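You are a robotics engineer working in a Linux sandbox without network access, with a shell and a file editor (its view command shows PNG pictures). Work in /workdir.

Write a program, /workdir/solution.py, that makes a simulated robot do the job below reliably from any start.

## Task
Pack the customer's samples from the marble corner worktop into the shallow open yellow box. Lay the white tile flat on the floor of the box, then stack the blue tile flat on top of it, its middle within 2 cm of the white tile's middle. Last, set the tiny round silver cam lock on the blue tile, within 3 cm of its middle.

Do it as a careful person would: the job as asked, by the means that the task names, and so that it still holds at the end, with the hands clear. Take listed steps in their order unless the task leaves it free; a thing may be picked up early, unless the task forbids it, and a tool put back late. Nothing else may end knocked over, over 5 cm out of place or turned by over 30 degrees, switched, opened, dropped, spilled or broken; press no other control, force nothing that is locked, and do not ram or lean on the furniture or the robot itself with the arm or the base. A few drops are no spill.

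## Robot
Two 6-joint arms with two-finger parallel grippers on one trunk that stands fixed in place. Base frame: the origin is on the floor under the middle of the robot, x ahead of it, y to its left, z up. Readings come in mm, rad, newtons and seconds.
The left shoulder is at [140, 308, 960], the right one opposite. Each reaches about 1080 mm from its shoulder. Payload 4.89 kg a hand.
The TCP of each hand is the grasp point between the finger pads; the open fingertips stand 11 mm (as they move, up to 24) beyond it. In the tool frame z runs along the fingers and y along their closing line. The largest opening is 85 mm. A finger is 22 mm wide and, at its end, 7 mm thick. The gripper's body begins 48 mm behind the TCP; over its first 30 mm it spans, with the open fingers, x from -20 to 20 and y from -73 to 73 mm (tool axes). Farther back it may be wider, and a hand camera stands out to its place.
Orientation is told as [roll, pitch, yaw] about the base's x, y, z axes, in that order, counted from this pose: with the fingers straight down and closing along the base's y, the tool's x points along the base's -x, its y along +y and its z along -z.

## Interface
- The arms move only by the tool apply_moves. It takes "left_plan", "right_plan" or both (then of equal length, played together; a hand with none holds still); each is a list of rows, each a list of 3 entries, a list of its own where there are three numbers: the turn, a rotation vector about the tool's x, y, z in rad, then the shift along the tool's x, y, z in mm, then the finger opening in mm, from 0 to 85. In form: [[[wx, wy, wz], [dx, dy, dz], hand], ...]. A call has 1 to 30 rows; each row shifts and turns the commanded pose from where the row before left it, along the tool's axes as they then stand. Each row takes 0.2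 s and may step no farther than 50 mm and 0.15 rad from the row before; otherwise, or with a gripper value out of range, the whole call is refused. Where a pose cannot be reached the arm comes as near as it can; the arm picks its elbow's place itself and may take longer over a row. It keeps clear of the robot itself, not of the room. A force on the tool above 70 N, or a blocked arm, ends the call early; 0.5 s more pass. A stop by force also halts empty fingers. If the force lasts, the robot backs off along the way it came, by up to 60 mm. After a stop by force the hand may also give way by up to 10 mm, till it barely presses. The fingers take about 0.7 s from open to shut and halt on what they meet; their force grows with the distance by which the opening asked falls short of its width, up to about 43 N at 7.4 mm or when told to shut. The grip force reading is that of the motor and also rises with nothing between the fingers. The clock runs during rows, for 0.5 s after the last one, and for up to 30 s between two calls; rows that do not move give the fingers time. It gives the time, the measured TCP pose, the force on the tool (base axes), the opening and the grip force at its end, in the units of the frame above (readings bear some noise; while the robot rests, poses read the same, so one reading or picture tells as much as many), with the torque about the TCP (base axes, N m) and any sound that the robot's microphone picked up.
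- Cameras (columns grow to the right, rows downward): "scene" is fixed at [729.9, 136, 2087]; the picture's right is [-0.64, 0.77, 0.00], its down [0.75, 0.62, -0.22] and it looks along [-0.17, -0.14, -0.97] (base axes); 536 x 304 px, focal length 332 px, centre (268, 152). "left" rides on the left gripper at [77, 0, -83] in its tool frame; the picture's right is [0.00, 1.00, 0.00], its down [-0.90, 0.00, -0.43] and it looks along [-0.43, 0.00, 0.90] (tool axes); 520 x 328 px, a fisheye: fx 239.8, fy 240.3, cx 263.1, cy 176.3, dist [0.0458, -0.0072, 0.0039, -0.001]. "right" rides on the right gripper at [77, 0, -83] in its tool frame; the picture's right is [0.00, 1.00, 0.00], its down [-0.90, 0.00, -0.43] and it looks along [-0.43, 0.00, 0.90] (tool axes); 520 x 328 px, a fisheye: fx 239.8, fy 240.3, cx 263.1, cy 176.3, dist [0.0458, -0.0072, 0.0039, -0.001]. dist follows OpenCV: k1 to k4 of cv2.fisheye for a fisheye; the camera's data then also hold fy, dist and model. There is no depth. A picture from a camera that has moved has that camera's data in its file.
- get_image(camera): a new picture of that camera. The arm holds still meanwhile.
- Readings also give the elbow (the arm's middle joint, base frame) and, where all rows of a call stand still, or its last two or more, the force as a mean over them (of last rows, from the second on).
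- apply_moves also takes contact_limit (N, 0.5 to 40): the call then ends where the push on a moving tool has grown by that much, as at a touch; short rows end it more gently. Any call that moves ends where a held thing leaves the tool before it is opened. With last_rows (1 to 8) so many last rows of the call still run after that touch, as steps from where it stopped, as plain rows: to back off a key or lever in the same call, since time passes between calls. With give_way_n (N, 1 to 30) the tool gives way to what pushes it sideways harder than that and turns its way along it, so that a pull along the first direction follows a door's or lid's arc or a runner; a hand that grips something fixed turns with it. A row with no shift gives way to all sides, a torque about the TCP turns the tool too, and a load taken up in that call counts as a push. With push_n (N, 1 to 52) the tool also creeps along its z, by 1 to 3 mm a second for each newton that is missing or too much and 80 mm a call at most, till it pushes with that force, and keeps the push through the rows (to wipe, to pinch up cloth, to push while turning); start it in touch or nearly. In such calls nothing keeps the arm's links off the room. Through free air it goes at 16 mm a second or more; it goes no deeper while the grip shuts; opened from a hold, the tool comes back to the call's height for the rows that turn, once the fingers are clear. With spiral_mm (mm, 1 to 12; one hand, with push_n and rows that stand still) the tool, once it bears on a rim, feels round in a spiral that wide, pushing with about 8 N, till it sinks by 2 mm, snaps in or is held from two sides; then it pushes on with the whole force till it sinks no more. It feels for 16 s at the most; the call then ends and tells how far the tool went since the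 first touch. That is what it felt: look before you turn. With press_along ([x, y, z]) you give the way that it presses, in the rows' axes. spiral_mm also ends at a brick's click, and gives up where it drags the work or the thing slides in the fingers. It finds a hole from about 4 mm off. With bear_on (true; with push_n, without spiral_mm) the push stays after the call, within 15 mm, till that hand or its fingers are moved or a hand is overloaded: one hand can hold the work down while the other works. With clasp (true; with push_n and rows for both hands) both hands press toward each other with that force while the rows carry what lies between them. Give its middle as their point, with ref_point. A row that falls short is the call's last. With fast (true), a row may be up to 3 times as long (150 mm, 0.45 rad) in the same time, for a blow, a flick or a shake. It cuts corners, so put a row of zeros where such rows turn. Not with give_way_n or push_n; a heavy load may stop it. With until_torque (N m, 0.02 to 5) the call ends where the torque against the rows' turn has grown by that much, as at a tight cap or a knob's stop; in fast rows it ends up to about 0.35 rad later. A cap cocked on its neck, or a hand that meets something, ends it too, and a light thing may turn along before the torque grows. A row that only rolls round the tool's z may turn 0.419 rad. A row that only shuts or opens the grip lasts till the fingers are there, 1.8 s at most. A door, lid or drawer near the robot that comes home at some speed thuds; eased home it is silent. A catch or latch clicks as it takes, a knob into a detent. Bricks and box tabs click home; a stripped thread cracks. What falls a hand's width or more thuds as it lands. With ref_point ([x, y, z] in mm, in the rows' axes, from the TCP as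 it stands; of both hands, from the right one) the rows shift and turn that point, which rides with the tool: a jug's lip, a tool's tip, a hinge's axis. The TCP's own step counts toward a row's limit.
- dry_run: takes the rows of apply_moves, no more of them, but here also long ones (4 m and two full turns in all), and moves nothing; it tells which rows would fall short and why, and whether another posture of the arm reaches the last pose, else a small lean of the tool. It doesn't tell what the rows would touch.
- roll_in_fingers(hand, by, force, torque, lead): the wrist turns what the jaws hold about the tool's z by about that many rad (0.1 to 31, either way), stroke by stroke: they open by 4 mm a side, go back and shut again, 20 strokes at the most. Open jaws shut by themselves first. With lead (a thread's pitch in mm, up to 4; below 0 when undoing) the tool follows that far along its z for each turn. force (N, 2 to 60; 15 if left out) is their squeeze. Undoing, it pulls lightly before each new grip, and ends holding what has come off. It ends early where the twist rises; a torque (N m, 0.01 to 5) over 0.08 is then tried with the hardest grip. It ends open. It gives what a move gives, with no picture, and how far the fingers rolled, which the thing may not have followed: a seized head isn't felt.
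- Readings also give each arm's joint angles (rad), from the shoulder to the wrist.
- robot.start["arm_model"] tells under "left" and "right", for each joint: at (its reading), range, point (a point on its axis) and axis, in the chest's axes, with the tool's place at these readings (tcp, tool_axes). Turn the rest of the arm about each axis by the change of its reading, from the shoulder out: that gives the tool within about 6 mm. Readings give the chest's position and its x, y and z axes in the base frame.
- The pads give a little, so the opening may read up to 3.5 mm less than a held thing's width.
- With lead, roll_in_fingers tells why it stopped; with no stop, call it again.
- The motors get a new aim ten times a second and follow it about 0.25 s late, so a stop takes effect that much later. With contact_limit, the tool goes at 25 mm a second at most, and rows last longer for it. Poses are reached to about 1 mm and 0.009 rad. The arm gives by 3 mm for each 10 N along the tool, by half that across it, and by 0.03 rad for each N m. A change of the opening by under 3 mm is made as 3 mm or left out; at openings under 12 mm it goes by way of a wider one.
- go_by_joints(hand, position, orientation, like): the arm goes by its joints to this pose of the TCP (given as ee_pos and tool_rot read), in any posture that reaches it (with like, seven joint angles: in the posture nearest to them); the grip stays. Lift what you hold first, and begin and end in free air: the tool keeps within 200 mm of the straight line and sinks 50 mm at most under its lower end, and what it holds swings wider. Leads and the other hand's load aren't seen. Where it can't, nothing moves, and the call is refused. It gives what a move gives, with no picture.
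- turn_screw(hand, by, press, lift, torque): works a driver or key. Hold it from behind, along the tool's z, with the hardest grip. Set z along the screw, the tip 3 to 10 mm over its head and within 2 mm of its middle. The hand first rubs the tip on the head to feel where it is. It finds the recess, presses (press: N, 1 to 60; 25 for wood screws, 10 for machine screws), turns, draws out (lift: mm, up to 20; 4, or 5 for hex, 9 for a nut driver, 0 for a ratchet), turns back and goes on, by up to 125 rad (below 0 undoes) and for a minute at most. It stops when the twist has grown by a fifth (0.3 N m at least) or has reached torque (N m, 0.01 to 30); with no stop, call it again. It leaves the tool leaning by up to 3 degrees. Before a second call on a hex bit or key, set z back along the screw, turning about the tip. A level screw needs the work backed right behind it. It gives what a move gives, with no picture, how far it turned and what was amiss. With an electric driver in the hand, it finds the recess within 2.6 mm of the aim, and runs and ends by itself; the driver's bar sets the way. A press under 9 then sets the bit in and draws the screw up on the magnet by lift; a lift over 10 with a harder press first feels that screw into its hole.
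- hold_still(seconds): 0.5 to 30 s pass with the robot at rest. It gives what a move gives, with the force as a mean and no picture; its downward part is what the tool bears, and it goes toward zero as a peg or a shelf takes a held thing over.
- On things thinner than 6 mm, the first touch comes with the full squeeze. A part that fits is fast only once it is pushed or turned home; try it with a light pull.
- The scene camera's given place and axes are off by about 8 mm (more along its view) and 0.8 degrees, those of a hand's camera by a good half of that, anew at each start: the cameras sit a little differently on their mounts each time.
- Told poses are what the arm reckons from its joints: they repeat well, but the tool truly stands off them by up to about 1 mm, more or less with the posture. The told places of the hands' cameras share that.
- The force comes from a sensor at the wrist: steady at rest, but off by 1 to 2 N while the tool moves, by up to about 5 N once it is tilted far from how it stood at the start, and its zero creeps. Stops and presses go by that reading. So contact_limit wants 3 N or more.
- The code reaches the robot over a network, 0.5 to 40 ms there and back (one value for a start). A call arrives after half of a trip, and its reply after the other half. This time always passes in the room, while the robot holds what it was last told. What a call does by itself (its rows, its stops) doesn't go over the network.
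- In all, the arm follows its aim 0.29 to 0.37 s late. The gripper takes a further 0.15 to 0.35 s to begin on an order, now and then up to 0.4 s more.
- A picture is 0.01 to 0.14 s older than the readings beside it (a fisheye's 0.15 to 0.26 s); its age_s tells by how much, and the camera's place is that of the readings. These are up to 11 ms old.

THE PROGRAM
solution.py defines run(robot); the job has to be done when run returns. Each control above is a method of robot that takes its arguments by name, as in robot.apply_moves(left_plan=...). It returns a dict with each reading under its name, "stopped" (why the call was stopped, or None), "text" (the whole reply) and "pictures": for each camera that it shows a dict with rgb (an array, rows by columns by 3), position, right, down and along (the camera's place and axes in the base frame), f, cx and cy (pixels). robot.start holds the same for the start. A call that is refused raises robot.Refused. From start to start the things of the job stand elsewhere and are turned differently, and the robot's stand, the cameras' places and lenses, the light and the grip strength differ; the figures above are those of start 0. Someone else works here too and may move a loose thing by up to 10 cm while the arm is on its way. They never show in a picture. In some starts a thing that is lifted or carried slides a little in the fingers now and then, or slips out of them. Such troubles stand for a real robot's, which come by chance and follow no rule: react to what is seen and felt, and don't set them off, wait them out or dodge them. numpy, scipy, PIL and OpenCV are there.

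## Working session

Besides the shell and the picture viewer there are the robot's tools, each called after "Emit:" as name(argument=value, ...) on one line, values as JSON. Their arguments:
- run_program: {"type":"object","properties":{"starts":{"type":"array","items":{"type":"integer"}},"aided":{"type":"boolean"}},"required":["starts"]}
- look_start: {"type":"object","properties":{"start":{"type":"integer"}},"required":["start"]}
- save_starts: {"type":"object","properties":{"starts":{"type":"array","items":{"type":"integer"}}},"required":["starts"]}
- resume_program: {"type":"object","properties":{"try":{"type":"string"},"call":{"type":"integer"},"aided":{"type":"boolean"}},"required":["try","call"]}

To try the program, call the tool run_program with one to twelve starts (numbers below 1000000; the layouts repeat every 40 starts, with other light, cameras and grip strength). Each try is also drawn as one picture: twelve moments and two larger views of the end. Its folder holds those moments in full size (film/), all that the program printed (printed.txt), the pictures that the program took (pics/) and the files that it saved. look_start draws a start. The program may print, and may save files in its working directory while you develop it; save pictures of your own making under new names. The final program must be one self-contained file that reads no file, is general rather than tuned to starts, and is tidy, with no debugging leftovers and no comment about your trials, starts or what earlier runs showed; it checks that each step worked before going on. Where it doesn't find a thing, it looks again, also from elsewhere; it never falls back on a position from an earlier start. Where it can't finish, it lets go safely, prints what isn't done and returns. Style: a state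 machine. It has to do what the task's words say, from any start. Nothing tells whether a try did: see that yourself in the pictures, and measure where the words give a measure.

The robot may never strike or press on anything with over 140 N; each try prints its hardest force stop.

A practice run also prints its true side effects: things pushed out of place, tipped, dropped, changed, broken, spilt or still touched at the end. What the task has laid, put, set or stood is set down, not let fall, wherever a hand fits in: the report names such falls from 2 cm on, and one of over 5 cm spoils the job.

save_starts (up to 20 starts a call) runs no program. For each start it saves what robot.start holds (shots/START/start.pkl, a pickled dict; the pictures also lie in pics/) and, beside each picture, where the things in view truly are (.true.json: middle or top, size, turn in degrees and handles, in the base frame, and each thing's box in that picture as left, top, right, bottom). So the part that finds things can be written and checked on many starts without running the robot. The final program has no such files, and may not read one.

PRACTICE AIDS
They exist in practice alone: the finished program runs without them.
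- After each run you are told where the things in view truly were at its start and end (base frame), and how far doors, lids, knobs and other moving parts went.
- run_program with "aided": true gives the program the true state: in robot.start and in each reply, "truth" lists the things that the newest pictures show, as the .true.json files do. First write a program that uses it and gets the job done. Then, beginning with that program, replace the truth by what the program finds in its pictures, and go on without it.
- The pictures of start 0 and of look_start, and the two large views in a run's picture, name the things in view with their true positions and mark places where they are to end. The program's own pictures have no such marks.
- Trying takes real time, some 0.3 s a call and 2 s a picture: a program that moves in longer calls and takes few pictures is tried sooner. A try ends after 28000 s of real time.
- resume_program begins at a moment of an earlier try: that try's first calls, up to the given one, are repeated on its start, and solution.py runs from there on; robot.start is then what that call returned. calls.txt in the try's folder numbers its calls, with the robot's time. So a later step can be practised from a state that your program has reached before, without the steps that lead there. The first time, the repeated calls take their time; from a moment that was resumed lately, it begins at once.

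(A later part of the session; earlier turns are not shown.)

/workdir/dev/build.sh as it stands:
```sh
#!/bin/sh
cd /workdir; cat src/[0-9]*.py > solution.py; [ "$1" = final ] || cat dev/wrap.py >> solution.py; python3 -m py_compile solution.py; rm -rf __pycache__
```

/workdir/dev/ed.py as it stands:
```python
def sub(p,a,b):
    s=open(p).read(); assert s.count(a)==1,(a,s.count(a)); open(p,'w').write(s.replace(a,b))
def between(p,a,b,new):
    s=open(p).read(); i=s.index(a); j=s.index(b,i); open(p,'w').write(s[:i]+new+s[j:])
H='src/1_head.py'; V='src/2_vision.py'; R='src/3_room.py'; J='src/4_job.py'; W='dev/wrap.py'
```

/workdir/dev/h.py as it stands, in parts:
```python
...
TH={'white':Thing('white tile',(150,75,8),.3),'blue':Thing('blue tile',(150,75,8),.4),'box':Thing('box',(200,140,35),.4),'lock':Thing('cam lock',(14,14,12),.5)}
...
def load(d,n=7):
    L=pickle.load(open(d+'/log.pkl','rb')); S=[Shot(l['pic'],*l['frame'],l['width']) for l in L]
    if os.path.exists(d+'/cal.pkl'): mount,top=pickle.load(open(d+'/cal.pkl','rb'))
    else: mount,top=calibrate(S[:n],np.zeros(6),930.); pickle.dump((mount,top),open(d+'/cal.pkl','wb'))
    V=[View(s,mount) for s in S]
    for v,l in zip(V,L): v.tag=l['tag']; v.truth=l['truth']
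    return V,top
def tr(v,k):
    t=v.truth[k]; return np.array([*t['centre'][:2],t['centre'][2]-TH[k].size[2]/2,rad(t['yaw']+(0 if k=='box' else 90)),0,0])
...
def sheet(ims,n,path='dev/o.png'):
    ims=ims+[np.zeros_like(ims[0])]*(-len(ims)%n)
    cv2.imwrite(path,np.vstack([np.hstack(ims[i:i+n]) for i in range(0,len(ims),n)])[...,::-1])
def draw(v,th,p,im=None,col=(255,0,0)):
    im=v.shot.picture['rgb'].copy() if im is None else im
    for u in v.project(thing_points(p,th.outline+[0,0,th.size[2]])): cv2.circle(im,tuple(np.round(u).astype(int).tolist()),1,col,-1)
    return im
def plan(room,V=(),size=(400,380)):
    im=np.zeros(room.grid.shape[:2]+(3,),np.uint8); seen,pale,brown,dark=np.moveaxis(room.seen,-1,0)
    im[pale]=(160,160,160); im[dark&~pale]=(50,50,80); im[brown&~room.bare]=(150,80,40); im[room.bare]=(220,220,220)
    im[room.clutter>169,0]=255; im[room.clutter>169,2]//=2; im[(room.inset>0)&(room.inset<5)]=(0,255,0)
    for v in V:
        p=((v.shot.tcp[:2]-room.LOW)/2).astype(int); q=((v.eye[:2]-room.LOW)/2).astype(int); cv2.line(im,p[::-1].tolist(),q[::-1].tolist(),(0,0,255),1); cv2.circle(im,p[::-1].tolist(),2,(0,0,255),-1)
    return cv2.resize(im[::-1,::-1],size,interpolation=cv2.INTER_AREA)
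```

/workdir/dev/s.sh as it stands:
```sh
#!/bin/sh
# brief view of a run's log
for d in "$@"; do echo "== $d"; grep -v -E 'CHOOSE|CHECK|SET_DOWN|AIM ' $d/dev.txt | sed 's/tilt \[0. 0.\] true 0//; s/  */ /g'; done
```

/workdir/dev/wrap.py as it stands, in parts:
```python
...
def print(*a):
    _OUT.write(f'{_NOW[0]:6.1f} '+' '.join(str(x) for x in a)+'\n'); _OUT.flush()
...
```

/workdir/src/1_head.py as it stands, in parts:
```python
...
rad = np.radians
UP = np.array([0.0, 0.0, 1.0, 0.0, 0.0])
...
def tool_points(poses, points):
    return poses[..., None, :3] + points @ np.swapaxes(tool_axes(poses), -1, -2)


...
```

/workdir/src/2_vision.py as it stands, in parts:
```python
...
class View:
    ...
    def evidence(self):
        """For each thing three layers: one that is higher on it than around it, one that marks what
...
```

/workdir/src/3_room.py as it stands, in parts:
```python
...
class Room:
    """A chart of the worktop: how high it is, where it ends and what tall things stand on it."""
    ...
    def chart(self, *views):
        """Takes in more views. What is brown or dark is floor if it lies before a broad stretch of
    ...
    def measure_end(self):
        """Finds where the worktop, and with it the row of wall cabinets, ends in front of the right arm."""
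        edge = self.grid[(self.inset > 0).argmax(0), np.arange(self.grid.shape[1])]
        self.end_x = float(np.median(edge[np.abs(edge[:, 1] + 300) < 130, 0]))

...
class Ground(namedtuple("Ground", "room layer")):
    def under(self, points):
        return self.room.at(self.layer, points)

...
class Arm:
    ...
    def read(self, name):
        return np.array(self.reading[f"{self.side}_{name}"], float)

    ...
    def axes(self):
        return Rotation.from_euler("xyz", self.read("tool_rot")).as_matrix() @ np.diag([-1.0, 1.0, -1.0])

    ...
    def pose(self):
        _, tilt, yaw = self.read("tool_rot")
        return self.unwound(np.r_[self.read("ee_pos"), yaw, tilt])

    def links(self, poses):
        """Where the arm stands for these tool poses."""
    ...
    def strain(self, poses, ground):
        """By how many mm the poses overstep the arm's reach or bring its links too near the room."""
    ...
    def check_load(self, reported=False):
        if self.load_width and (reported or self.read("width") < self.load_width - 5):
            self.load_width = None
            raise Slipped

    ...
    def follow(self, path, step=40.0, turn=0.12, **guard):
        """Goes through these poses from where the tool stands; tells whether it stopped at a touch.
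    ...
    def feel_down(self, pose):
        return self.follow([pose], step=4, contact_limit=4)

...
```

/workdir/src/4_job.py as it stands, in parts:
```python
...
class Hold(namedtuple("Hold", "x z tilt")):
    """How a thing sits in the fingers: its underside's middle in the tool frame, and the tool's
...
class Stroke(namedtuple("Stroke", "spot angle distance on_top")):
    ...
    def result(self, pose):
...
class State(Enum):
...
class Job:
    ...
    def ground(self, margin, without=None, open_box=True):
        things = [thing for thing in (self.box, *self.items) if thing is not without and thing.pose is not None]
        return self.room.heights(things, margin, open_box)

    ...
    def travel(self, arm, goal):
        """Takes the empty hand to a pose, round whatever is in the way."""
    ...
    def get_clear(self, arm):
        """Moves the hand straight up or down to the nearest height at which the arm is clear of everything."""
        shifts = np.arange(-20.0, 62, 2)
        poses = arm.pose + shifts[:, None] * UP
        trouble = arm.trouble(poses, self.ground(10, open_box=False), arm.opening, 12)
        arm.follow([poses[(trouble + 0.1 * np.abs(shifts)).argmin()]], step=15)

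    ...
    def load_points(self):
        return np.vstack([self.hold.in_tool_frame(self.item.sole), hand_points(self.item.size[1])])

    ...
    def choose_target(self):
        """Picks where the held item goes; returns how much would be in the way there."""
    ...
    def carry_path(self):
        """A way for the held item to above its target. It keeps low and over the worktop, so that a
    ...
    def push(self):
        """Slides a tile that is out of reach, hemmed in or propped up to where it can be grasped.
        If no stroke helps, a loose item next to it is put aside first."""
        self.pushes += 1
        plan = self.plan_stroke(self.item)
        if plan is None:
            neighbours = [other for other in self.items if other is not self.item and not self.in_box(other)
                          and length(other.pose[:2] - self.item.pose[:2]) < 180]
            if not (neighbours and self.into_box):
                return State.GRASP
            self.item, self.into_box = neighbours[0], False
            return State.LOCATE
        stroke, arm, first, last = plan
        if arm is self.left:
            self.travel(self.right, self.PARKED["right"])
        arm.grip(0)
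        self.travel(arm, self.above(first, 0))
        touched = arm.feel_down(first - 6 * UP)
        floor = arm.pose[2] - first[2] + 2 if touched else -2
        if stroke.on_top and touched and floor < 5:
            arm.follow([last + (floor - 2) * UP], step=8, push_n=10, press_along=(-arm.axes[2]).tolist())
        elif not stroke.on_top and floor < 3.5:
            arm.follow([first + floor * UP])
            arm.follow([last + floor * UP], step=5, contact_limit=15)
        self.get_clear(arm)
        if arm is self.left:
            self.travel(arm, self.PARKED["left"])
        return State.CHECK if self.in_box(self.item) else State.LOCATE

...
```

Emit:
run_program(starts=[19,59,99], aided=true)

```text
start 19: the program ran to its end; ended at 221 s after 124 calls; force stops 0; side effects: none; picture: runs/029_start19/film.png
truly, at the start (base frame, mm): wall tile middle [1034.0, 38.0, 934.0], turned 175.0 degrees; kit tray top [708.0, -257.0, 934.0], turned -153.0 degrees; wall tile middle [861.0, -15.0, 934.0], turned -90.0 degrees; cam lock middle [768.0, -422.0, 936.0], turned 84.0 degrees; kit tray middle [708.0, -257.0, 947.0], turned -153.0 degrees; left base top drawer middle [598.0, -343.0, 787.0], slid to 0.0 (shut 0.0, open 380.0)
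truly, at the end (base frame, mm): wall tile middle [709.0, -257.0, 938.0], turned 117.0 degrees; kit tray top [708.0, -257.0, 934.0], turned -153.0 degrees; wall tile middle [707.0, -254.0, 946.0], turned -63.0 degrees; cam lock middle [709.0, -255.0, 956.0], turned 85.0 degrees; kit tray middle [708.0, -257.0, 947.0], turned -153.0 degrees; left base top drawer middle [598.0, -343.0, 787.0], slid to 0.0 (shut 0.0, open 380.0); faucet carton middle [1075.0, -390.0, 1005.0], turned 171.0 degrees
truly, parts that move: left base top drawer slides from 0 (shut) to 380 (open) mm: 0 at the start, 0 to 0 on the way, 0 at the end
   SHORT right [949.3  -6.1 967.4  -2.5   0.8] [-0.1  / The blue tile slipped out of the fingers. / Both tiles and the cam lock are packed. | cpu 32 pushes 2 surveys 1 end 460.0

start 59: the program ran to its end; ended at 233 s after 131 calls; force stops 0; side effects: none; picture: runs/029_start59/film.png
truly, at the start (base frame, mm): wall tile middle [1034.0, 38.0, 934.0], turned 175.0 degrees; kit tray top [708.0, -257.0, 934.0], turned -153.0 degrees; wall tile middle [861.0, -15.0, 934.0], turned -90.0 degrees; cam lock middle [768.0, -422.0, 936.0], turned 84.0 degrees; kit tray middle [708.0, -257.0, 947.0], turned -153.0 degrees; left base top drawer middle [598.0, -343.0, 787.0], slid to 0.0 (shut 0.0, open 380.0)
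truly, at the end (base frame, mm): wall tile middle [710.0, -257.0, 938.0], turned 117.0 degrees; kit tray top [708.0, -257.0, 934.0], turned -153.0 degrees; wall tile middle [709.0, -259.0, 946.0], turned -63.0 degrees; cam lock middle [709.0, -259.0, 956.0], turned 87.0 degrees; kit tray middle [708.0, -257.0, 947.0], turned -153.0 degrees; left base top drawer middle [598.0, -343.0, 787.0], slid to 0.0 (shut 0.0, open 380.0); faucet carton middle [1075.0, -390.0, 1005.0], turned 171.0 degrees; hinge plate middle [795.0, -448.0, 1412.0], turned -176.0 degrees; hinge plate middle [797.0, -515.0, 1412.0], turned -180.0 degrees
truly, parts that move: left base top drawer slides from 0 (shut) to 380 (open) mm: 0 at the start, 0 to 0 on the way, 0 at the end
   SHORT right [933.2 -80.7 969.5  -2.3   0.6] [-1.5  / Both tiles and the cam lock are packed. | cpu 37 pushes 3 surveys 1 end 464.0

start 99: the program ran to its end; ended at 224 s after 132 calls; force stops 0; side effects: none; picture: runs/029_start99/film.png
truly, at the start (base frame, mm): wall tile middle [1034.0, 38.0, 934.0], turned 175.0 degrees; kit tray top [708.0, -257.0, 934.0], turned -153.0 degrees; wall tile middle [861.0, -15.0, 934.0], turned -90.0 degrees; cam lock middle [768.0, -422.0, 936.0], turned 84.0 degrees; kit tray middle [708.0, -257.0, 947.0], turned -153.0 degrees; left base top drawer middle [598.0, -343.0, 787.0], slid to 0.0 (shut 0.0, open 380.0)
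truly, at the end (base frame, mm): wall tile middle [711.0, -258.0, 938.0], turned 117.0 degrees; kit tray top [708.0, -257.0, 934.0], turned -153.0 degrees; wall tile middle [711.0, -259.0, 946.0], turned -62.0 degrees; cam lock middle [711.0, -259.0, 956.0], turned 88.0 degrees; kit tray middle [708.0, -257.0, 947.0], turned -153.0 degrees; left base top drawer middle [598.0, -343.0, 787.0], slid to 0.0 (shut 0.0, open 380.0); faucet carton middle [1075.0, -390.0, 1005.0], turned 171.0 degrees
truly, parts that move: left base top drawer slides from 0 (shut) to 380 (open) mm: 0 at the start, 0 to 0 on the way, 0 at the end
   SHORT right [939.4 -60.9 970.5   3.1   0.8] [-1.   / The white tile slipped out of the fingers. / Both tiles and the cam lock are packed. | cpu 32 pushes 1 surveys 1 end 460.0
```

```bash
cd /workdir; for s in 19 59 99; do dev/s.sh runs/029_start$s | sed '/GRASP WHITE/q' | tail -n +8| cut -c1-200; done; python3 /tmp/t1.py | tail -11 | head -1; dev/s.sh runs/029_start19 | grep -A14 'slipped' | cut -c1-200
```

```text
 41.1 LOCATE WHITE 
 62.9 find white tile v10 n1 0.73 [1031.1 38.1 931. ] err [ 0.1 -2.9 1. ] -0.4 
 62.9 PUSH WHITE 
 62.9 push right [-45. -15.] 175.0 (85, True) tilt 47.0 cost now 29.8 expect [958.4 47.5 70.1]
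 71.1 feel True F 2.1 2.4 above end; pose [1033.9 -13.8 961.6] [-144.5 47.1]
 74.9 SHORT right [949.3 -6.1 967.4 -2.5 0.8] [-0.1 0.2 -5.9 -0. -0. ]
 74.9 LOCATE WHITE 
 77.8 truth white [1034.0, 38.0, 934.0] -> [961.0, 46.0, 934.0] 164.0 tilt 0
 77.8 truth blue [861.0, -15.0, 934.0] -> [829.0, -13.0, 934.0] -90.0 tilt 0
 77.8 find white tile v11 n1 0.48 [959.8 45.4 931. ] err [ 0.9 -1. 1. ] -0.1 
 81.6 find white tile v12 n2 0.76 [959.2 44.9 931. ] err [ 1.5 -1.4 1. ] 0.3 
 81.6 PUSH WHITE 
 81.6 push left [38.2 37.5] -16.0 (85, False) tilt 35.0 cost now 20.7 expect [1018.9 14.6 49.2]
 98.7 feel True F 0.6 4.4 above end; pose [909.3 101.4 957.1] [134.5 35. ]
 111.1 LOCATE WHITE 
 117.4 truth white [961.0, 46.0, 934.0] -> [1012.0, 16.0, 934.0] 133.0 tilt 0
 117.4 find white tile v13 n1 0.66 [1008.6 15.2 931. ] err [ 3. -1.7 1. ] -0.9 
 121.7 find white tile v14 n2 0.79 [1009.1 15.2 931. ] err [ 2.6 -1.4 1. ] -0.2 
 121.7 GRASP WHITE 
 36.4 LOCATE WHITE 
 57.9 find white tile v10 n1 0.73 [1035. 37.6 930.9] err [0.3 1. 0.9] -0.1 
 57.9 PUSH WHITE 
 57.9 push right [-45. 15.] 152.0 (85, True) tilt 47.0 cost now 30.1 expect [970.3 70.9 70. ]
 75.9 feel False F 2.9 3.1 above end; pose [1006. -5.7 962.2] [178.6 47.1]
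 76.8 LOCATE WHITE 
 89.6 find white tile v11 n1 0.74 [1034.5 36.9 930.9] err [1. 0.6 0.9] -0.6 
 89.6 PUSH WHITE 
 89.6 push right [-65. 27.] -141.0 (85, True) tilt 35.0 cost now 30.0 expect [975.5 -21. 78.1]
 98.0 feel True F -1.1 3.1 above end; pose [998.4 -28.8 963.7] [-132.1 34.8]
 101.8 SHORT right [933.2 -80.7 969.5 -2.3 0.6] [-1.5 -0.6 -5.9 -0. -0. ]
 101.8 LOCATE WHITE 
 104.9 truth white [1034.0, 38.0, 934.0] -> [970.0, -13.0, 934.0] 174.0 tilt 0
 104.9 truth blue [861.0, -15.0, 934.0] -> [855.0, -15.0, 934.0] -93.0 tilt 0
 104.9 find white tile v12 n1 0.11 [971. -13.3 930.9] err [0.2 1. 0.9] -1.4 
 108.5 find white tile v13 n2 0.65 [971.3 -13.3 930.9] err [0.1 1.4 0.9] 0.6 
 111.6 find white tile v14 n2 0.79 [970.8 -14. 930.9] err [0.9 1. 0.9] 0.1 
 111.6 PUSH WHITE 
 111.6 push right [ 75. -22.3] -76.0 (85, False) tilt 47.0 cost now 28.2 expect [965.1 -79.9 61.1]
 120.4 feel True F -1.6 3.2 above end; pose [989.7 71.5 954.3] [-127.9 47.2]
 126.9 LOCATE WHITE 
 131.5 truth white [970.0, -13.0, 934.0] -> [961.0, -79.0, 934.0] 152.0 tilt 0
 131.5 find white tile v15 n1 0.48 [961.6 -79.5 930.9] err [0.1 0.8 0.9] -0.1 
 139.2 find white tile v16 n2 0.67 [961.3 -79.8 930.9] err [0.6 0.6 0.9] -0.0 
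 139.2 GRASP WHITE 
 39.9 LOCATE WHITE 
 61.5 find white tile v10 n1 0.72 [1032.6 37.2 932.7] err [ 0.9 -1.4 2.7] 0.1 
 61.5 PUSH WHITE 
 61.5 push right [-45. 15.] -140.0 (85, True) tilt 47.0 cost now 30.0 expect [972.1 -19.7 79.1]
 80.8 feel True F -0.4 1.9 above end; pose [1004.5 -5.9 962.8] [178.3 47. ]
 84.6 SHORT right [939.4 -60.9 970.5 3.1 0.8] [-1. -1. -7.8 0. -0. ]
 84.6 LOCATE WHITE 
 97.3 truth white [1034.0, 38.0, 934.0] -> [967.0, -36.0, 934.0] 169.0 tilt 0
 97.3 truth blue [861.0, -15.0, 934.0] -> [853.0, -16.0, 934.0] -94.0 tilt 0
 97.3 find white tile v11 n1 0.02 [966.1 -37.9 932.7] err [ 2. -0.5 2.7] 0.1 
 100.9 find white tile v12 n2 0.36 [966.2 -38.2 932.7] err [ 2.3 -0.4 2.7] 0.4 
 104.4 find white tile v13 n2 0.78 [966.3 -38.1 932.7] err [ 2.2 -0.3 2.7] 0.4 
 104.4 GRASP WHITE 
None 6.44733452796936
 179.1 The blue tile slipped out of the fingers.
 179.1 RECOVER BLUE 
 184.9 truth blue [708.0, -256.0, 974.0] -> [707.0, -254.0, 946.0] -63.0 tilt 0
 184.9 find box v20 n1 0.62 [ 707.6 -257. 931. ] err [ 0.4 -0.2 1.5] 0.6 
 184.9 find blue tile v20 n1 0.85 [ 706.6 -255. 943. ] err [-0.8 -0.7 1. ] -0.0 
 184.9 LOCATE CAM 
 189.9 find cam lock v21 n1 0.74 [ 766.4 -421.8 931. ] err [ 1.6 -0. 1. ] 0.0 
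 192.6 inspect v22 True 0.88 0.43 up True 180.0 err [ 2.1 -0.8 1. ] 0.0 
 192.6 GRASP CAM 
 198.0 feel True F -0.4 2.3 above end; pose [ 766.4 -421.4 952.3] [-0.2 0. ]
 200.3 CARRY CAM 
 208.3 feel True F 0.7 6.2 above end; pose [ 706. -254.5 974.5] [-2.3 -0.2]
 214.8 truth lock [709.0, -256.0, 979.0] -> [709.0, -255.0, 956.0] 85.0 tilt 0
 214.8 find box v24 n1 0.61 [ 707.5 -257.4 931. ] err [0.6 0.2 1.5] 0.3 
 214.8 find blue tile v24 n1 0.83 [ 706.3 -255.1 943. ] err [-1.1 -0.6 1. ] -0.0 
```

```bash
cd /workdir; cat > /tmp/t2.py <<'EOF'
exec(open('dev/h.py').read())
ims=[]; th=TH['white']
for d,i in (('runs/029_start59',12),('runs/029_start99',11),('runs/029_start99',12)):
    V,top=load(d); v=V[i]; t=tr(v,'white'); t[2]=top
    ims.append(draw(v,th,t))
    e=v.evidence['white tile']; ims.append(np.dstack([np.clip(e[...,0]*40+128,0,255),np.clip(e[...,1]*120,0,255),e[...,2]*80]).astype(np.uint8))
sheet(ims,2)
EOF
python3 /tmp/t2.py
```

```text
(no output)
```

View /workdir/dev/o.png

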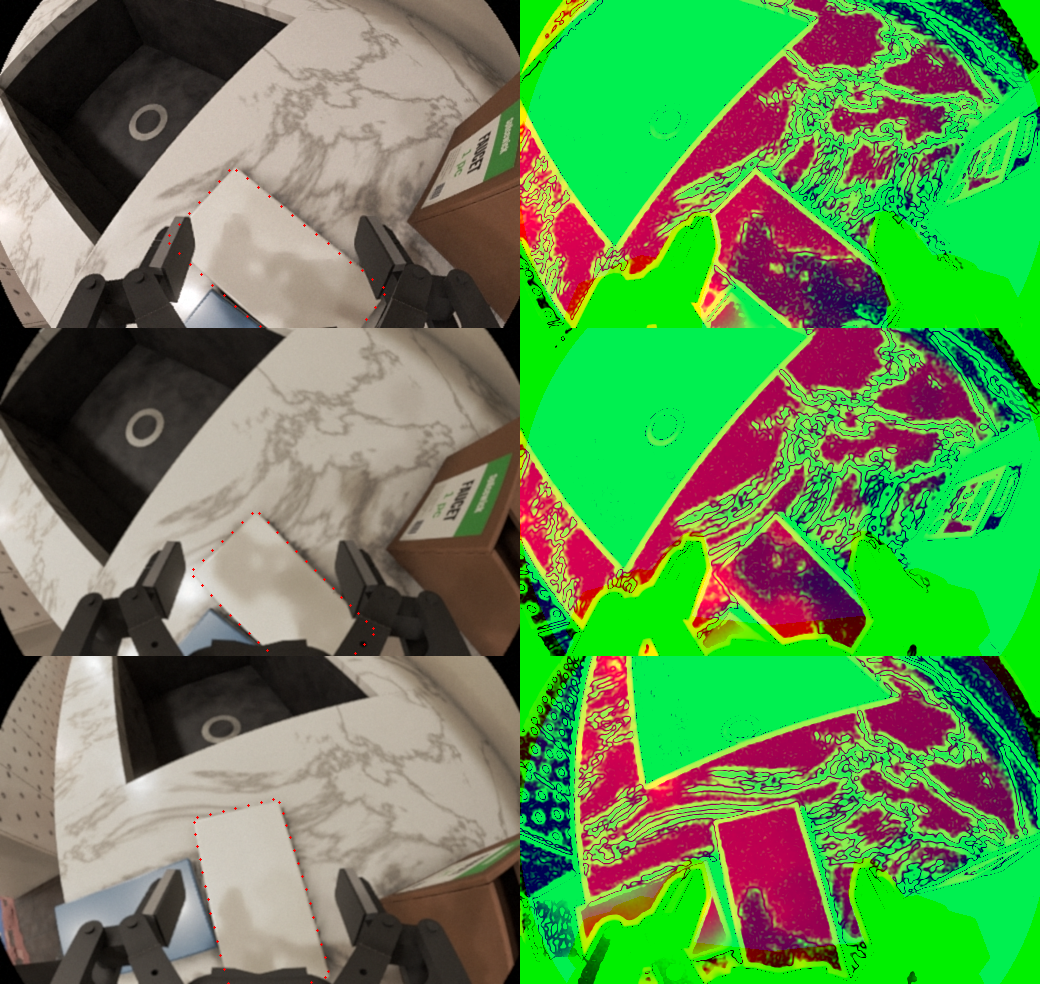

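```bash
cd /workdir; cat > /tmp/e.py <<'EOF'
exec(open('dev/ed.py').read())
sub(R,"if self.load_width and (reported or self.read(\"width\") < self.load_width - 5):","if reported or self.load_width and self.read(\"width\") < self.load_width - 5:")
between(J,'''        touched = arm.feel_down(first - 6 * UP)''','''        if arm is self.left:
            self.travel(arm, self.PARKED["left"])
        return State.CHECK''','''        touched = arm.feel_down(first - 9 * UP)
        floor = arm.pose[2] - first[2] + 2 if touched else -2
        ready = touched and floor < 5 if stroke.on_top else floor < 3.5
        if ready and stroke.on_top:
            arm.follow([last + (floor - 2) * UP], step=8, push_n=10, press_along=(-arm.axes[2]).tolist())
        elif ready:
            arm.follow([first + floor * UP])
            arm.follow([last + floor * UP], step=5, contact_limit=15)
        self.get_clear(arm)
        if ready and self.item.flat:
            self.item.pose = stroke.result(self.item.pose)
''')
EOF
python3 /tmp/e.py; dev/build.sh
```

```text
(no output)
```

Emit:
run_program(starts=[40,41,42,43,44,45,48,49,50,51,53,55], aided=true)

```text
start 40: the program ran to its end; ended at 163 s after 101 calls; force stops 0; side effects: none; picture: runs/030_start40/film.png
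truly, at the start (base frame, mm): wall tile middle [895.0, 3.0, 934.0], turned 66.0 degrees; kit tray top [591.0, -308.0, 934.0], turned 62.0 degrees; wall tile middle [794.0, -235.0, 934.0], turned -90.0 degrees; cam lock middle [788.0, -474.0, 936.0], turned 30.0 degrees; kit tray middle [591.0, -308.0, 947.0], turned 62.0 degrees
truly, at the end (base frame, mm): wall tile middle [593.0, -308.0, 938.0], turned -28.0 degrees; kit tray top [591.0, -308.0, 934.0], turned 62.0 degrees; wall tile middle [594.0, -309.0, 946.0], turned -29.0 degrees; cam lock middle [593.0, -309.0, 956.0], turned 31.0 degrees; kit tray middle [591.0, -308.0, 947.0], turned 62.0 degrees; left base top drawer middle [598.0, -343.0, 787.0], slid to 0.0 (shut 0.0, open 380.0); hinge plate middle [795.0, -448.0, 1412.0], turned -176.0 degrees; faucet carton middle [1042.0, -425.0, 1005.0], turned 171.0 degrees
truly, parts that move: left base top drawer slides from 0 (shut) to 380 (open) mm: 0 at the start, 0 to 0 on the way, 0 at the end; left base middle drawer slides from 0 (shut) to 380 (open) mm: 0 at the start, 0 to 0 on the way, 0 at the end
Both tiles and the cam lock are packed. | cpu 25 pushes 0 surveys 1 end 464.0

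start 41: the program ran to its end; ended at 267 s after 175 calls; force stops 0; side effects: none; picture: runs/030_start41/film.png
truly, at the start (base frame, mm): wall tile middle [820.0, 72.0, 934.0], turned -90.0 degrees; kit tray top [509.0, -397.0, 934.0], turned -141.0 degrees; wall tile middle [659.0, -152.0, 934.0], turned -90.0 degrees; cam lock middle [668.0, -296.0, 936.0], turned 169.0 degrees; kit tray middle [509.0, -397.0, 947.0], turned -141.0 degrees; left base top drawer middle [548.0, -343.0, 787.0], slid to 0.0 (shut 0.0, open 380.0)
truly, at the end (base frame, mm): wall tile middle [511.0, -399.0, 938.0], turned -51.0 degrees; kit tray top [509.0, -397.0, 934.0], turned -141.0 degrees; wall tile middle [511.0, -399.0, 946.0], turned -52.0 degrees; cam lock middle [511.0, -400.0, 956.0], turned -169.0 degrees; kit tray middle [509.0, -397.0, 947.0], turned -141.0 degrees; left base top drawer middle [548.0, -343.0, 787.0], slid to 0.0 (shut 0.0, open 380.0)
truly, parts that move: left base top drawer slides from 0 (shut) to 380 (open) mm: 0 at the start, 0 to 0 on the way, 0 at the end; right sink cupboard door turns from 0 (shut) to 100 (open) degrees: 0 at the start, 0 to 0 on the way, 0 at the end
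The white tile slipped out of the fingers. / The white tile slipped out of the fingers. / The white tile slipped out of the fingers. / The blue tile slipped out of the fingers. / Both tiles and the cam lock are packed. | cpu 43 pushes 0 surveys 1 end 382.0

start 42: the program ran to its end; ended at 171 s after 107 calls; force stops 0; side effects: none; picture: runs/030_start42/film.png
truly, at the start (base frame, mm): wall tile middle [930.0, 65.0, 934.0], turned 130.0 degrees; kit tray top [665.0, -436.0, 934.0], turned 137.0 degrees; wall tile middle [1001.0, -116.0, 934.0], turned -90.0 degrees; cam lock middle [865.0, -260.0, 936.0], turned 135.0 degrees; kit tray middle [665.0, -436.0, 947.0], turned 137.0 degrees
truly, at the end (base frame, mm): wall tile middle [666.0, -437.0, 938.0], turned 47.0 degrees; kit tray top [665.0, -436.0, 934.0], turned 137.0 degrees; wall tile middle [669.0, -439.0, 946.0], turned -132.0 degrees; cam lock middle [669.0, -440.0, 956.0], turned 124.0 degrees; kit tray middle [665.0, -436.0, 947.0], turned 137.0 degrees; left base top drawer middle [648.0, -343.0, 787.0], slid to 0.0 (shut 0.0, open 380.0)
truly, parts that move: left base top drawer slides from 0 (shut) to 380 (open) mm: 0 at the start, 0 to 0 on the way, 0 at the end
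A finger came down on the white tile or on something  / Both tiles and the cam lock are packed. | cpu 26 pushes 0 surveys 1 end 514.0

start 43: the program ran to its end; ended at 217 s after 138 calls; force stops 0; side effects: none; picture: runs/030_start43/film.png
truly, at the start (base frame, mm): wall tile middle [925.0, 47.0, 934.0], turned 63.0 degrees; kit tray top [448.0, -218.0, 934.0], turned 119.0 degrees; wall tile middle [750.0, -74.0, 934.0], turned -90.0 degrees; kit tray middle [448.0, -218.0, 947.0], turned 119.0 degrees
truly, at the end (base frame, mm): kit tray top [448.0, -218.0, 934.0], turned 119.0 degrees; wall tile middle [448.0, -216.0, 946.0], turned -150.0 degrees; cam lock middle [448.0, -215.0, 956.0], turned 15.0 degrees; kit tray middle [448.0, -218.0, 947.0], turned 119.0 degrees; left base top drawer middle [498.0, -343.0, 787.0], slid to 0.0 (shut 0.0, open 380.0)
truly, parts that move: left base top drawer slides from 0 (shut) to 380 (open) mm: 0 at the start, 0 to 0 on the way, 0 at the end
The blue tile slipped out of the fingers. / The blue tile slipped out of the fingers. / The blue tile slipped out of the fingers. / Both tiles and the cam lock are packed. | cpu 34 pushes 0 surveys 1 end 360.0

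start 44: the program ran to its end; ended at 194 s after 114 calls; force stops 0; side effects: none; picture: runs/030_start44/film.png
truly, at the start (base frame, mm): wall tile middle [858.0, 22.0, 934.0], turned -165.0 degrees; kit tray top [622.0, -274.0, 934.0], turned 74.0 degrees; wall tile middle [834.0, -156.0, 934.0], turned -90.0 degrees; cam lock middle [753.0, -263.0, 936.0], turned 131.0 degrees; kit tray middle [622.0, -274.0, 947.0], turned 74.0 degrees; left base top drawer middle [548.0, -343.0, 787.0], slid to 0.0 (shut 0.0, open 380.0)
truly, at the end (base frame, mm): wall tile middle [621.0, -275.0, 938.0], turned 164.0 degrees; kit tray top [622.0, -274.0, 934.0], turned 74.0 degrees; wall tile middle [622.0, -274.0, 946.0], turned -17.0 degrees; cam lock middle [621.0, -272.0, 956.0], turned 146.0 degrees; kit tray middle [622.0, -274.0, 947.0], turned 74.0 degrees; left base top drawer middle [548.0, -343.0, 787.0], slid to 0.0 (shut 0.0, open 380.0)
truly, parts that move: left base top drawer slides from 0 (shut) to 380 (open) mm: 0 at the start, 0 to 0 on the way, 0 at the end
The blue tile slipped out of the fingers. / The blue tile slipped out of the fingers. / The blue tile slipped out of the fingers. / Both tiles and the cam lock are packed. | cpu 30 pushes 0 surveys 1 end 370.0

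start 45: the program ran to its end; ended at 230 s after 144 calls; force stops 0; side effects: none; picture: runs/030_start45/film.png
truly, at the start (base frame, mm): wall tile middle [1025.0, 45.0, 934.0], turned 62.0 degrees; kit tray top [529.0, -309.0, 934.0], turned 57.0 degrees; wall tile middle [750.0, -206.0, 934.0], turned -90.0 degrees; cam lock middle [683.0, -459.0, 936.0], turned -153.0 degrees; kit tray middle [529.0, -309.0, 947.0], turned 57.0 degrees; left base top drawer middle [498.0, -343.0, 787.0], slid to 0.0 (shut 0.0, open 380.0)
truly, at the end (base frame, mm): wall tile middle [938.0, -10.0, 934.0], turned 60.0 degrees; kit tray top [529.0, -309.0, 934.0], turned 57.0 degrees; wall tile middle [750.0, -206.0, 934.0], turned -90.0 degrees; cam lock middle [683.0, -459.0, 936.0], turned -153.0 degrees; kit tray middle [529.0, -309.0, 947.0], turned 57.0 degrees; left base top drawer middle [498.0, -343.0, 787.0], slid to 0.0 (shut 0.0, open 380.0)
truly, parts that move: left base top drawer slides from 0 (shut) to 380 (open) mm: 0 at the start, 0 to 0 on the way, 0 at the end
A move in CARRY failed: there is no clear way for the / A move in CARRY failed: there is no clear way for the / A move in CARRY failed: there is no clear way for the / A move in CARRY failed: there is no clear way for the / A move in CARRY failed: there is no clear way for the / A move in CARRY failed: there is no clear way for the / A move in CARRY failed: there is no clear way for the / A move in CARRY failed: there is no clear way for the / A move in CARRY failed: there is no clear way for the / A move in CARRY failed: there is no clear way for the / A move in CARRY failed: there is no clear way for the / Not packed as asked: white tile, blue tile, cam lock.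 | cpu 40 pushes 1 surveys 1 end 360.0

start 48: the program ran to its end; ended at 144 s after 96 calls; force stops 0; side effects: none; picture: runs/030_start48/film.png
truly, at the start (base frame, mm): wall tile middle [947.0, 44.0, 934.0], turned -105.0 degrees; kit tray top [698.0, -280.0, 934.0], turned 147.0 degrees; wall tile middle [849.0, -77.0, 934.0], turned -90.0 degrees; cam lock middle [667.0, -456.0, 936.0], turned -10.0 degrees; kit tray middle [698.0, -280.0, 947.0], turned 147.0 degrees; left base top drawer middle [548.0, -343.0, 787.0], slid to 0.0 (shut 0.0, open 380.0)
truly, at the end (base frame, mm): wall tile middle [699.0, -281.0, 938.0], turned -123.0 degrees; kit tray top [698.0, -280.0, 934.0], turned 147.0 degrees; wall tile middle [699.0, -281.0, 946.0], turned -123.0 degrees; cam lock middle [699.0, -281.0, 956.0], turned -12.0 degrees; kit tray middle [698.0, -280.0, 947.0], turned 147.0 degrees; left base top drawer middle [548.0, -343.0, 787.0], slid to 0.0 (shut 0.0, open 380.0); hinge plate middle [745.0, -448.0, 1412.0], turned -176.0 degrees; hinge plate middle [747.0, -515.0, 1412.0], turned -180.0 degrees; electrical box middle [821.0, -478.0, 1438.0], turned 177.0 degrees; faucet carton middle [1081.0, -390.0, 1005.0], turned 171.0 degrees
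truly, parts that move: left base top drawer slides from 0 (shut) to 380 (open) mm: 0 at the start, 0 to 0 on the way, 0 at the end
Both tiles and the cam lock are packed. | cpu 23 pushes 0 surveys 1 end 412.0

start 49: the program ran to its end; ended at 177 s after 115 calls; force stops 0; side effects: none; picture: runs/030_start49/film.png
truly, at the start (base frame, mm): wall tile middle [839.0, 84.0, 934.0], turned -20.0 degrees; kit tray top [742.0, -361.0, 934.0], turned -27.0 degrees; wall tile middle [839.0, -159.0, 934.0], turned -90.0 degrees; cam lock middle [772.0, -219.0, 936.0], turned -38.0 degrees; kit tray middle [742.0, -361.0, 947.0], turned -27.0 degrees; left base top drawer middle [598.0, -343.0, 787.0], slid to 0.0 (shut 0.0, open 380.0)
truly, at the end (base frame, mm): wall tile middle [742.0, -361.0, 938.0], turned 63.0 degrees; kit tray top [742.0, -361.0, 934.0], turned -27.0 degrees; wall tile middle [744.0, -361.0, 946.0], turned -117.0 degrees; cam lock middle [745.0, -361.0, 956.0], turned -40.0 degrees; kit tray middle [742.0, -361.0, 947.0], turned -27.0 degrees; faucet carton middle [1042.0, -350.0, 1005.0], turned 171.0 degrees; left base top drawer middle [598.0, -343.0, 787.0], slid to 0.0 (shut 0.0, open 380.0)
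truly, parts that move: left base top drawer slides from 0 (shut) to 380 (open) mm: 0 at the start, 0 to 0 on the way, 0 at the end; right sink cupboard door turns from 0 (shut) to 100 (open) degrees: 0 at the start, 0 to 0 on the way, 0 at the end
The blue tile slipped out of the fingers. / Both tiles and the cam lock are packed. | cpu 28 pushes 0 surveys 1 end 462.0

start 50: the program ran to its end; ended at 172 s after 110 calls; force stops 0; side effects: none; picture: runs/030_start50/film.png
truly, at the start (base frame, mm): wall tile middle [894.0, 66.0, 934.0], turned -75.0 degrees; kit tray top [624.0, -338.0, 934.0], turned -52.0 degrees; wall tile middle [904.0, -158.0, 934.0], turned -90.0 degrees; cam lock middle [819.0, -418.0, 936.0], turned 107.0 degrees; kit tray middle [624.0, -338.0, 947.0], turned -52.0 degrees
truly, at the end (base frame, mm): kit tray top [624.0, -338.0, 934.0], turned -52.0 degrees; wall tile middle [626.0, -339.0, 946.0], turned -142.0 degrees; cam lock middle [626.0, -338.0, 956.0], turned 114.0 degrees; kit tray middle [624.0, -338.0, 947.0], turned -52.0 degrees; left base top drawer middle [598.0, -343.0, 787.0], slid to 0.0 (shut 0.0, open 380.0); hinge plate middle [795.0, -448.0, 1412.0], turned -176.0 degrees; hinge plate middle [797.0, -515.0, 1412.0], turned -180.0 degrees
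truly, parts that move: left base top drawer slides from 0 (shut) to 380 (open) mm: 0 at the start, 0 to 0 on the way, 0 at the end; left base middle drawer slides from 0 (shut) to 380 (open) mm: 0 at the start, 0 to 0 on the way, 0 at the end
The fingers didn't get hold of the white tile. / Both tiles and the cam lock are packed. | cpu 25 pushes 0 surveys 1 end 462.0

start 51: the program ran to its end; ended at 159 s after 105 calls; force stops 0; side effects: none; picture: runs/030_start51/film.png
truly, at the start (base frame, mm): wall tile middle [940.0, 76.0, 934.0], turned -96.0 degrees; kit tray top [691.0, -342.0, 934.0], turned -166.0 degrees; wall tile middle [786.0, -154.0, 934.0], turned -90.0 degrees; cam lock middle [599.0, -183.0, 936.0], turned 33.0 degrees; kit tray middle [691.0, -342.0, 947.0], turned -166.0 degrees; left base top drawer middle [598.0, -343.0, 787.0], slid to 0.0 (shut 0.0, open 380.0)
truly, at the end (base frame, mm): kit tray top [691.0, -342.0, 934.0], turned -166.0 degrees; wall tile middle [693.0, -339.0, 946.0], turned -76.0 degrees; cam lock middle [695.0, -337.0, 956.0], turned 60.0 degrees; kit tray middle [691.0, -342.0, 947.0], turned -166.0 degrees; left base top drawer middle [598.0, -343.0, 787.0], slid to 0.0 (shut 0.0, open 380.0); faucet carton middle [1042.0, -348.0, 1005.0], turned 171.0 degrees
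truly, parts that move: left base top drawer slides from 0 (shut) to 380 (open) mm: 0 at the start, 0 to 0 on the way, 0 at the end
A finger came down on the white tile or on something  / Both tiles and the cam lock are packed. | cpu 25 pushes 0 surveys 1 end 462.0

start 53: the program ran to its end; ended at 155 s after 96 calls; force stops 0; side effects: none; picture: runs/030_start53/film.png
truly, at the start (base frame, mm): wall tile middle [844.0, 52.0, 934.0], turned 171.0 degrees; kit tray top [639.0, -343.0, 934.0], turned 179.0 degrees; wall tile middle [785.0, -161.0, 934.0], turned -90.0 degrees; cam lock middle [697.0, -244.0, 936.0], turned -163.0 degrees; kit tray middle [639.0, -343.0, 947.0], turned 179.0 degrees; left base top drawer middle [597.0, -344.0, 787.0], slid to 0.0 (shut 0.0, open 380.0)
truly, at the end (base frame, mm): wall tile middle [641.0, -345.0, 938.0], turned 89.0 degrees; kit tray top [639.0, -343.0, 934.0], turned 179.0 degrees; wall tile middle [643.0, -346.0, 946.0], turned -91.0 degrees; cam lock middle [643.0, -347.0, 956.0], turned -164.0 degrees; kit tray middle [639.0, -343.0, 947.0], turned 179.0 degrees; left base top drawer middle [597.0, -344.0, 787.0], slid to 0.0 (shut 0.0, open 380.0); faucet carton middle [1042.0, -352.0, 1005.0], turned 171.0 degrees
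truly, parts that move: left base top drawer slides from 0 (shut) to 380 (open) mm: 0 at the start, 0 to 0 on the way, 0 at the end; left base middle drawer slides from 0 (shut) to 380 (open) mm: 0 at the start, 0 to 0 on the way, 0 at the end
Both tiles and the cam lock are packed. | cpu 24 pushes 0 surveys 1 end 462.0

start 55: the program ran to its end; ended at 210 s after 112 calls; force stops 0; side effects: none; picture: runs/030_start55/film.png
truly, at the start (base frame, mm): wall tile middle [949.0, 27.0, 934.0], turned -138.0 degrees; kit tray top [650.0, -376.0, 934.0], turned -78.0 degrees; wall tile middle [630.0, -151.0, 934.0], turned -90.0 degrees; cam lock middle [511.0, -443.0, 936.0], turned -130.0 degrees
truly, at the end (base frame, mm): wall tile middle [651.0, -379.0, 938.0], turned -167.0 degrees; kit tray top [650.0, -376.0, 934.0], turned -78.0 degrees; wall tile middle [651.0, -381.0, 946.0], turned -167.0 degrees; cam lock middle [651.0, -382.0, 956.0], turned -106.0 degrees; kit tray middle [650.0, -376.0, 947.0], turned -78.0 degrees; faucet carton middle [995.0, -390.0, 1005.0], turned 171.0 degrees; left base top drawer middle [498.0, -343.0, 787.0], slid to 0.0 (shut 0.0, open 380.0)
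truly, parts that move: left base top drawer slides from 0 (shut) to 380 (open) mm: 0 at the start, 0 to 0 on the way, 0 at the end
Both tiles and the cam lock are packed. | cpu 31 pushes 1 surveys 1 end 360.0
```

```bash
cd /workdir; dev/s.sh runs/030_start45 | head -40 | cut -c1-200
```

```text
== runs/030_start45
 0.0 PREPARE 
 3.6 SURVEY 
 37.6 find box v9 n10 0.93 [ 528.4 -310.6 931.6] err [-1.6 -0.3 2.1] 0.1 
 37.6 find white tile v9 n10 0.33 [1022.5 44. 931.6] err [1.7 2.1 1.6] 0.5 
 37.6 find blue tile v9 n10 0.61 [ 748.9 -207.3 931.6] err [-1.1 -1.3 1.6] -0.7 
 37.6 find cam lock v9 n10 0.67 [ 681.8 -460. 931.6] err [ 0.3 -1.5 1.6] 0.0 
 37.6 LOCATE WHITE 
 49.2 find white tile v10 n1 0.62 [1022.2 43.7 931.6] err [1.8 2.5 1.6] 0.8 
 49.2 PUSH WHITE 
 49.2 push left [ 16.4 -37.5] -137.0 (85, False) tilt 47.0 cost now 27.6 expect [974.9 -12.6 174.2]
 69.0 feel True F 1.0 5.9 above end; pose [1034.8 107. 954.7] [135.8 47.2]
 81.2 LOCATE WHITE 
 88.7 truth white [1025.0, 45.0, 934.0] -> [940.0, -3.0, 934.0] 59.0 tilt 0
 88.7 find white tile v11 n1 0.51 [939.1 -4.5 931.6] err [-0. 1.7 1.6] 0.5 
 92.1 find white tile v12 n2 0.63 [938.1 -4.3 931.6] err [0.9 2.1 1.6] 0.4 
 92.1 GRASP WHITE 
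 97.2 feel False F 1.7 2.2 above end; pose [931.6 -0.1 945.3] [149.5 34.9]
 99.5 CARRY WHITE 
 99.5 A move in CARRY failed: there is no clear way for the load
 99.5 RECOVER WHITE 
 99.5 CARRY WHITE aside
 99.5 A move in CARRY failed: there is no clear way for the load
 99.5 RECOVER WHITE aside
 102.1 feel True F -0.1 5.0 above end; pose [931.5 0.3 948.6] [149.5 35.4]
 109.2 find box v13 n1 0.62 [ 528.1 -310.9 931.6] err [-2.1 -0.3 2.1] 0.2 
 114.3 find white tile v14 n1 0.67 [937.5 -4.9 931.6] err [1.6 2.1 1.6] 0.2 
 114.3 LOCATE WHITE 
 117.0 find white tile v15 n1 0.69 [937.3 -5.5 931.6] err [1.6 2.7 1.6] 0.1 
 117.0 GRASP WHITE 
 121.9 feel True F -0.4 2.0 above end; pose [930. -1.1 945.1] [149.5 34.7]
 124.2 CARRY WHITE 
 124.2 A move in CARRY failed: there is no clear way for the load
 124.2 RECOVER WHITE 
 124.2 CARRY WHITE aside
 124.2 A move in CARRY failed: there is no clear way for the load
 124.2 RECOVER WHITE aside
 126.7 feel True F -0.7 3.7 above end; pose [930.5 -0.8 949.3] [149. 35.2]
 133.8 find box v16 n1 0.62 [ 527.1 -310.9 931.6] err [-2.6 0.5 2.1] 0.7 
 138.7 find white tile v17 n1 0.62 [937.3 -6.5 931.6] err [1.2 1.3 1.6] -0.2 
```

```bash
cd /workdir; cat > /tmp/t1.py <<'EOF'
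exec(open('dev/h.py').read())
class R: Refused=KeyError; start=pickle.load(open('shots/5/start.pkl','rb'))
V,top=load('runs/030_start45'); job=Job(R); job.room=Room(top); job.room.chart(*V[:13]); job.room.measure_end()
job.box.pose=np.r_[528,-310,top,rad(57),0,0]; job.white.pose=np.r_[938,-4.3,top,rad(149.5),0,0]; job.blue.pose=np.r_[749,-207,top,0,0,0]; job.lock.pose=np.r_[682,-460,top,0,0,0]
arm=job.right; arm.reading=dict(arm.reading); p=np.array([931.6,-.1,945.3,rad(149.5),rad(35)])
arm.reading['right_ee_pos']=p[:3]; arm.reading['right_tool_rot']=[0,p[4],p[3]]
job.item=job.white; job.hold=Hold.between(arm.pose,job.white.pose); print(job.choose_target(), job.target, arm.pose, arm.links(arm.pose))
ims=[]
for d in ('runs/030_start45','runs/030_start41','runs/030_start44'):
    V,top=load(d); room=Room(top); room.chart(*V[:10]); room.measure_end(); ims.append(plan(room,size=(500,475))); print(room.end_x)
sheet(ims,3)
g=job.ground(15,without=job.white,open_box=False); pts=job.load_points(); P=tool_points(arm.pose,pts); gaps=P[:,2]-g.under(P); print(gaps.min(),P[gaps.argmin()], arm.strain(arm.pose+15*UP,g))
try: job.carry_path()
except NoWay as e: print(e)
EOF
python3 /tmp/t1.py
```

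```text
0.0 [ 528.   -310.    935.57    0.99    0.      0.  ] [931.6   -0.1  945.3    2.61   0.61] Links(spare_reach=np.float64(8.516274445187378), roll=np.float64(2.2777552390468783), elbow=array([ 426.81, -252.61, 1094.04]), forearm_end=array([ 783.21,  -90.06, 1106.31]), housing=array([ 693.83,   16.46, 1091.41]), wrist=array([ 811.99,   70.35, 1143.55]))
360.0
382.0
370.0
-124.66667175292969 [983.78 -74.36 931.57] 0.0
there is no clear way for the load
```

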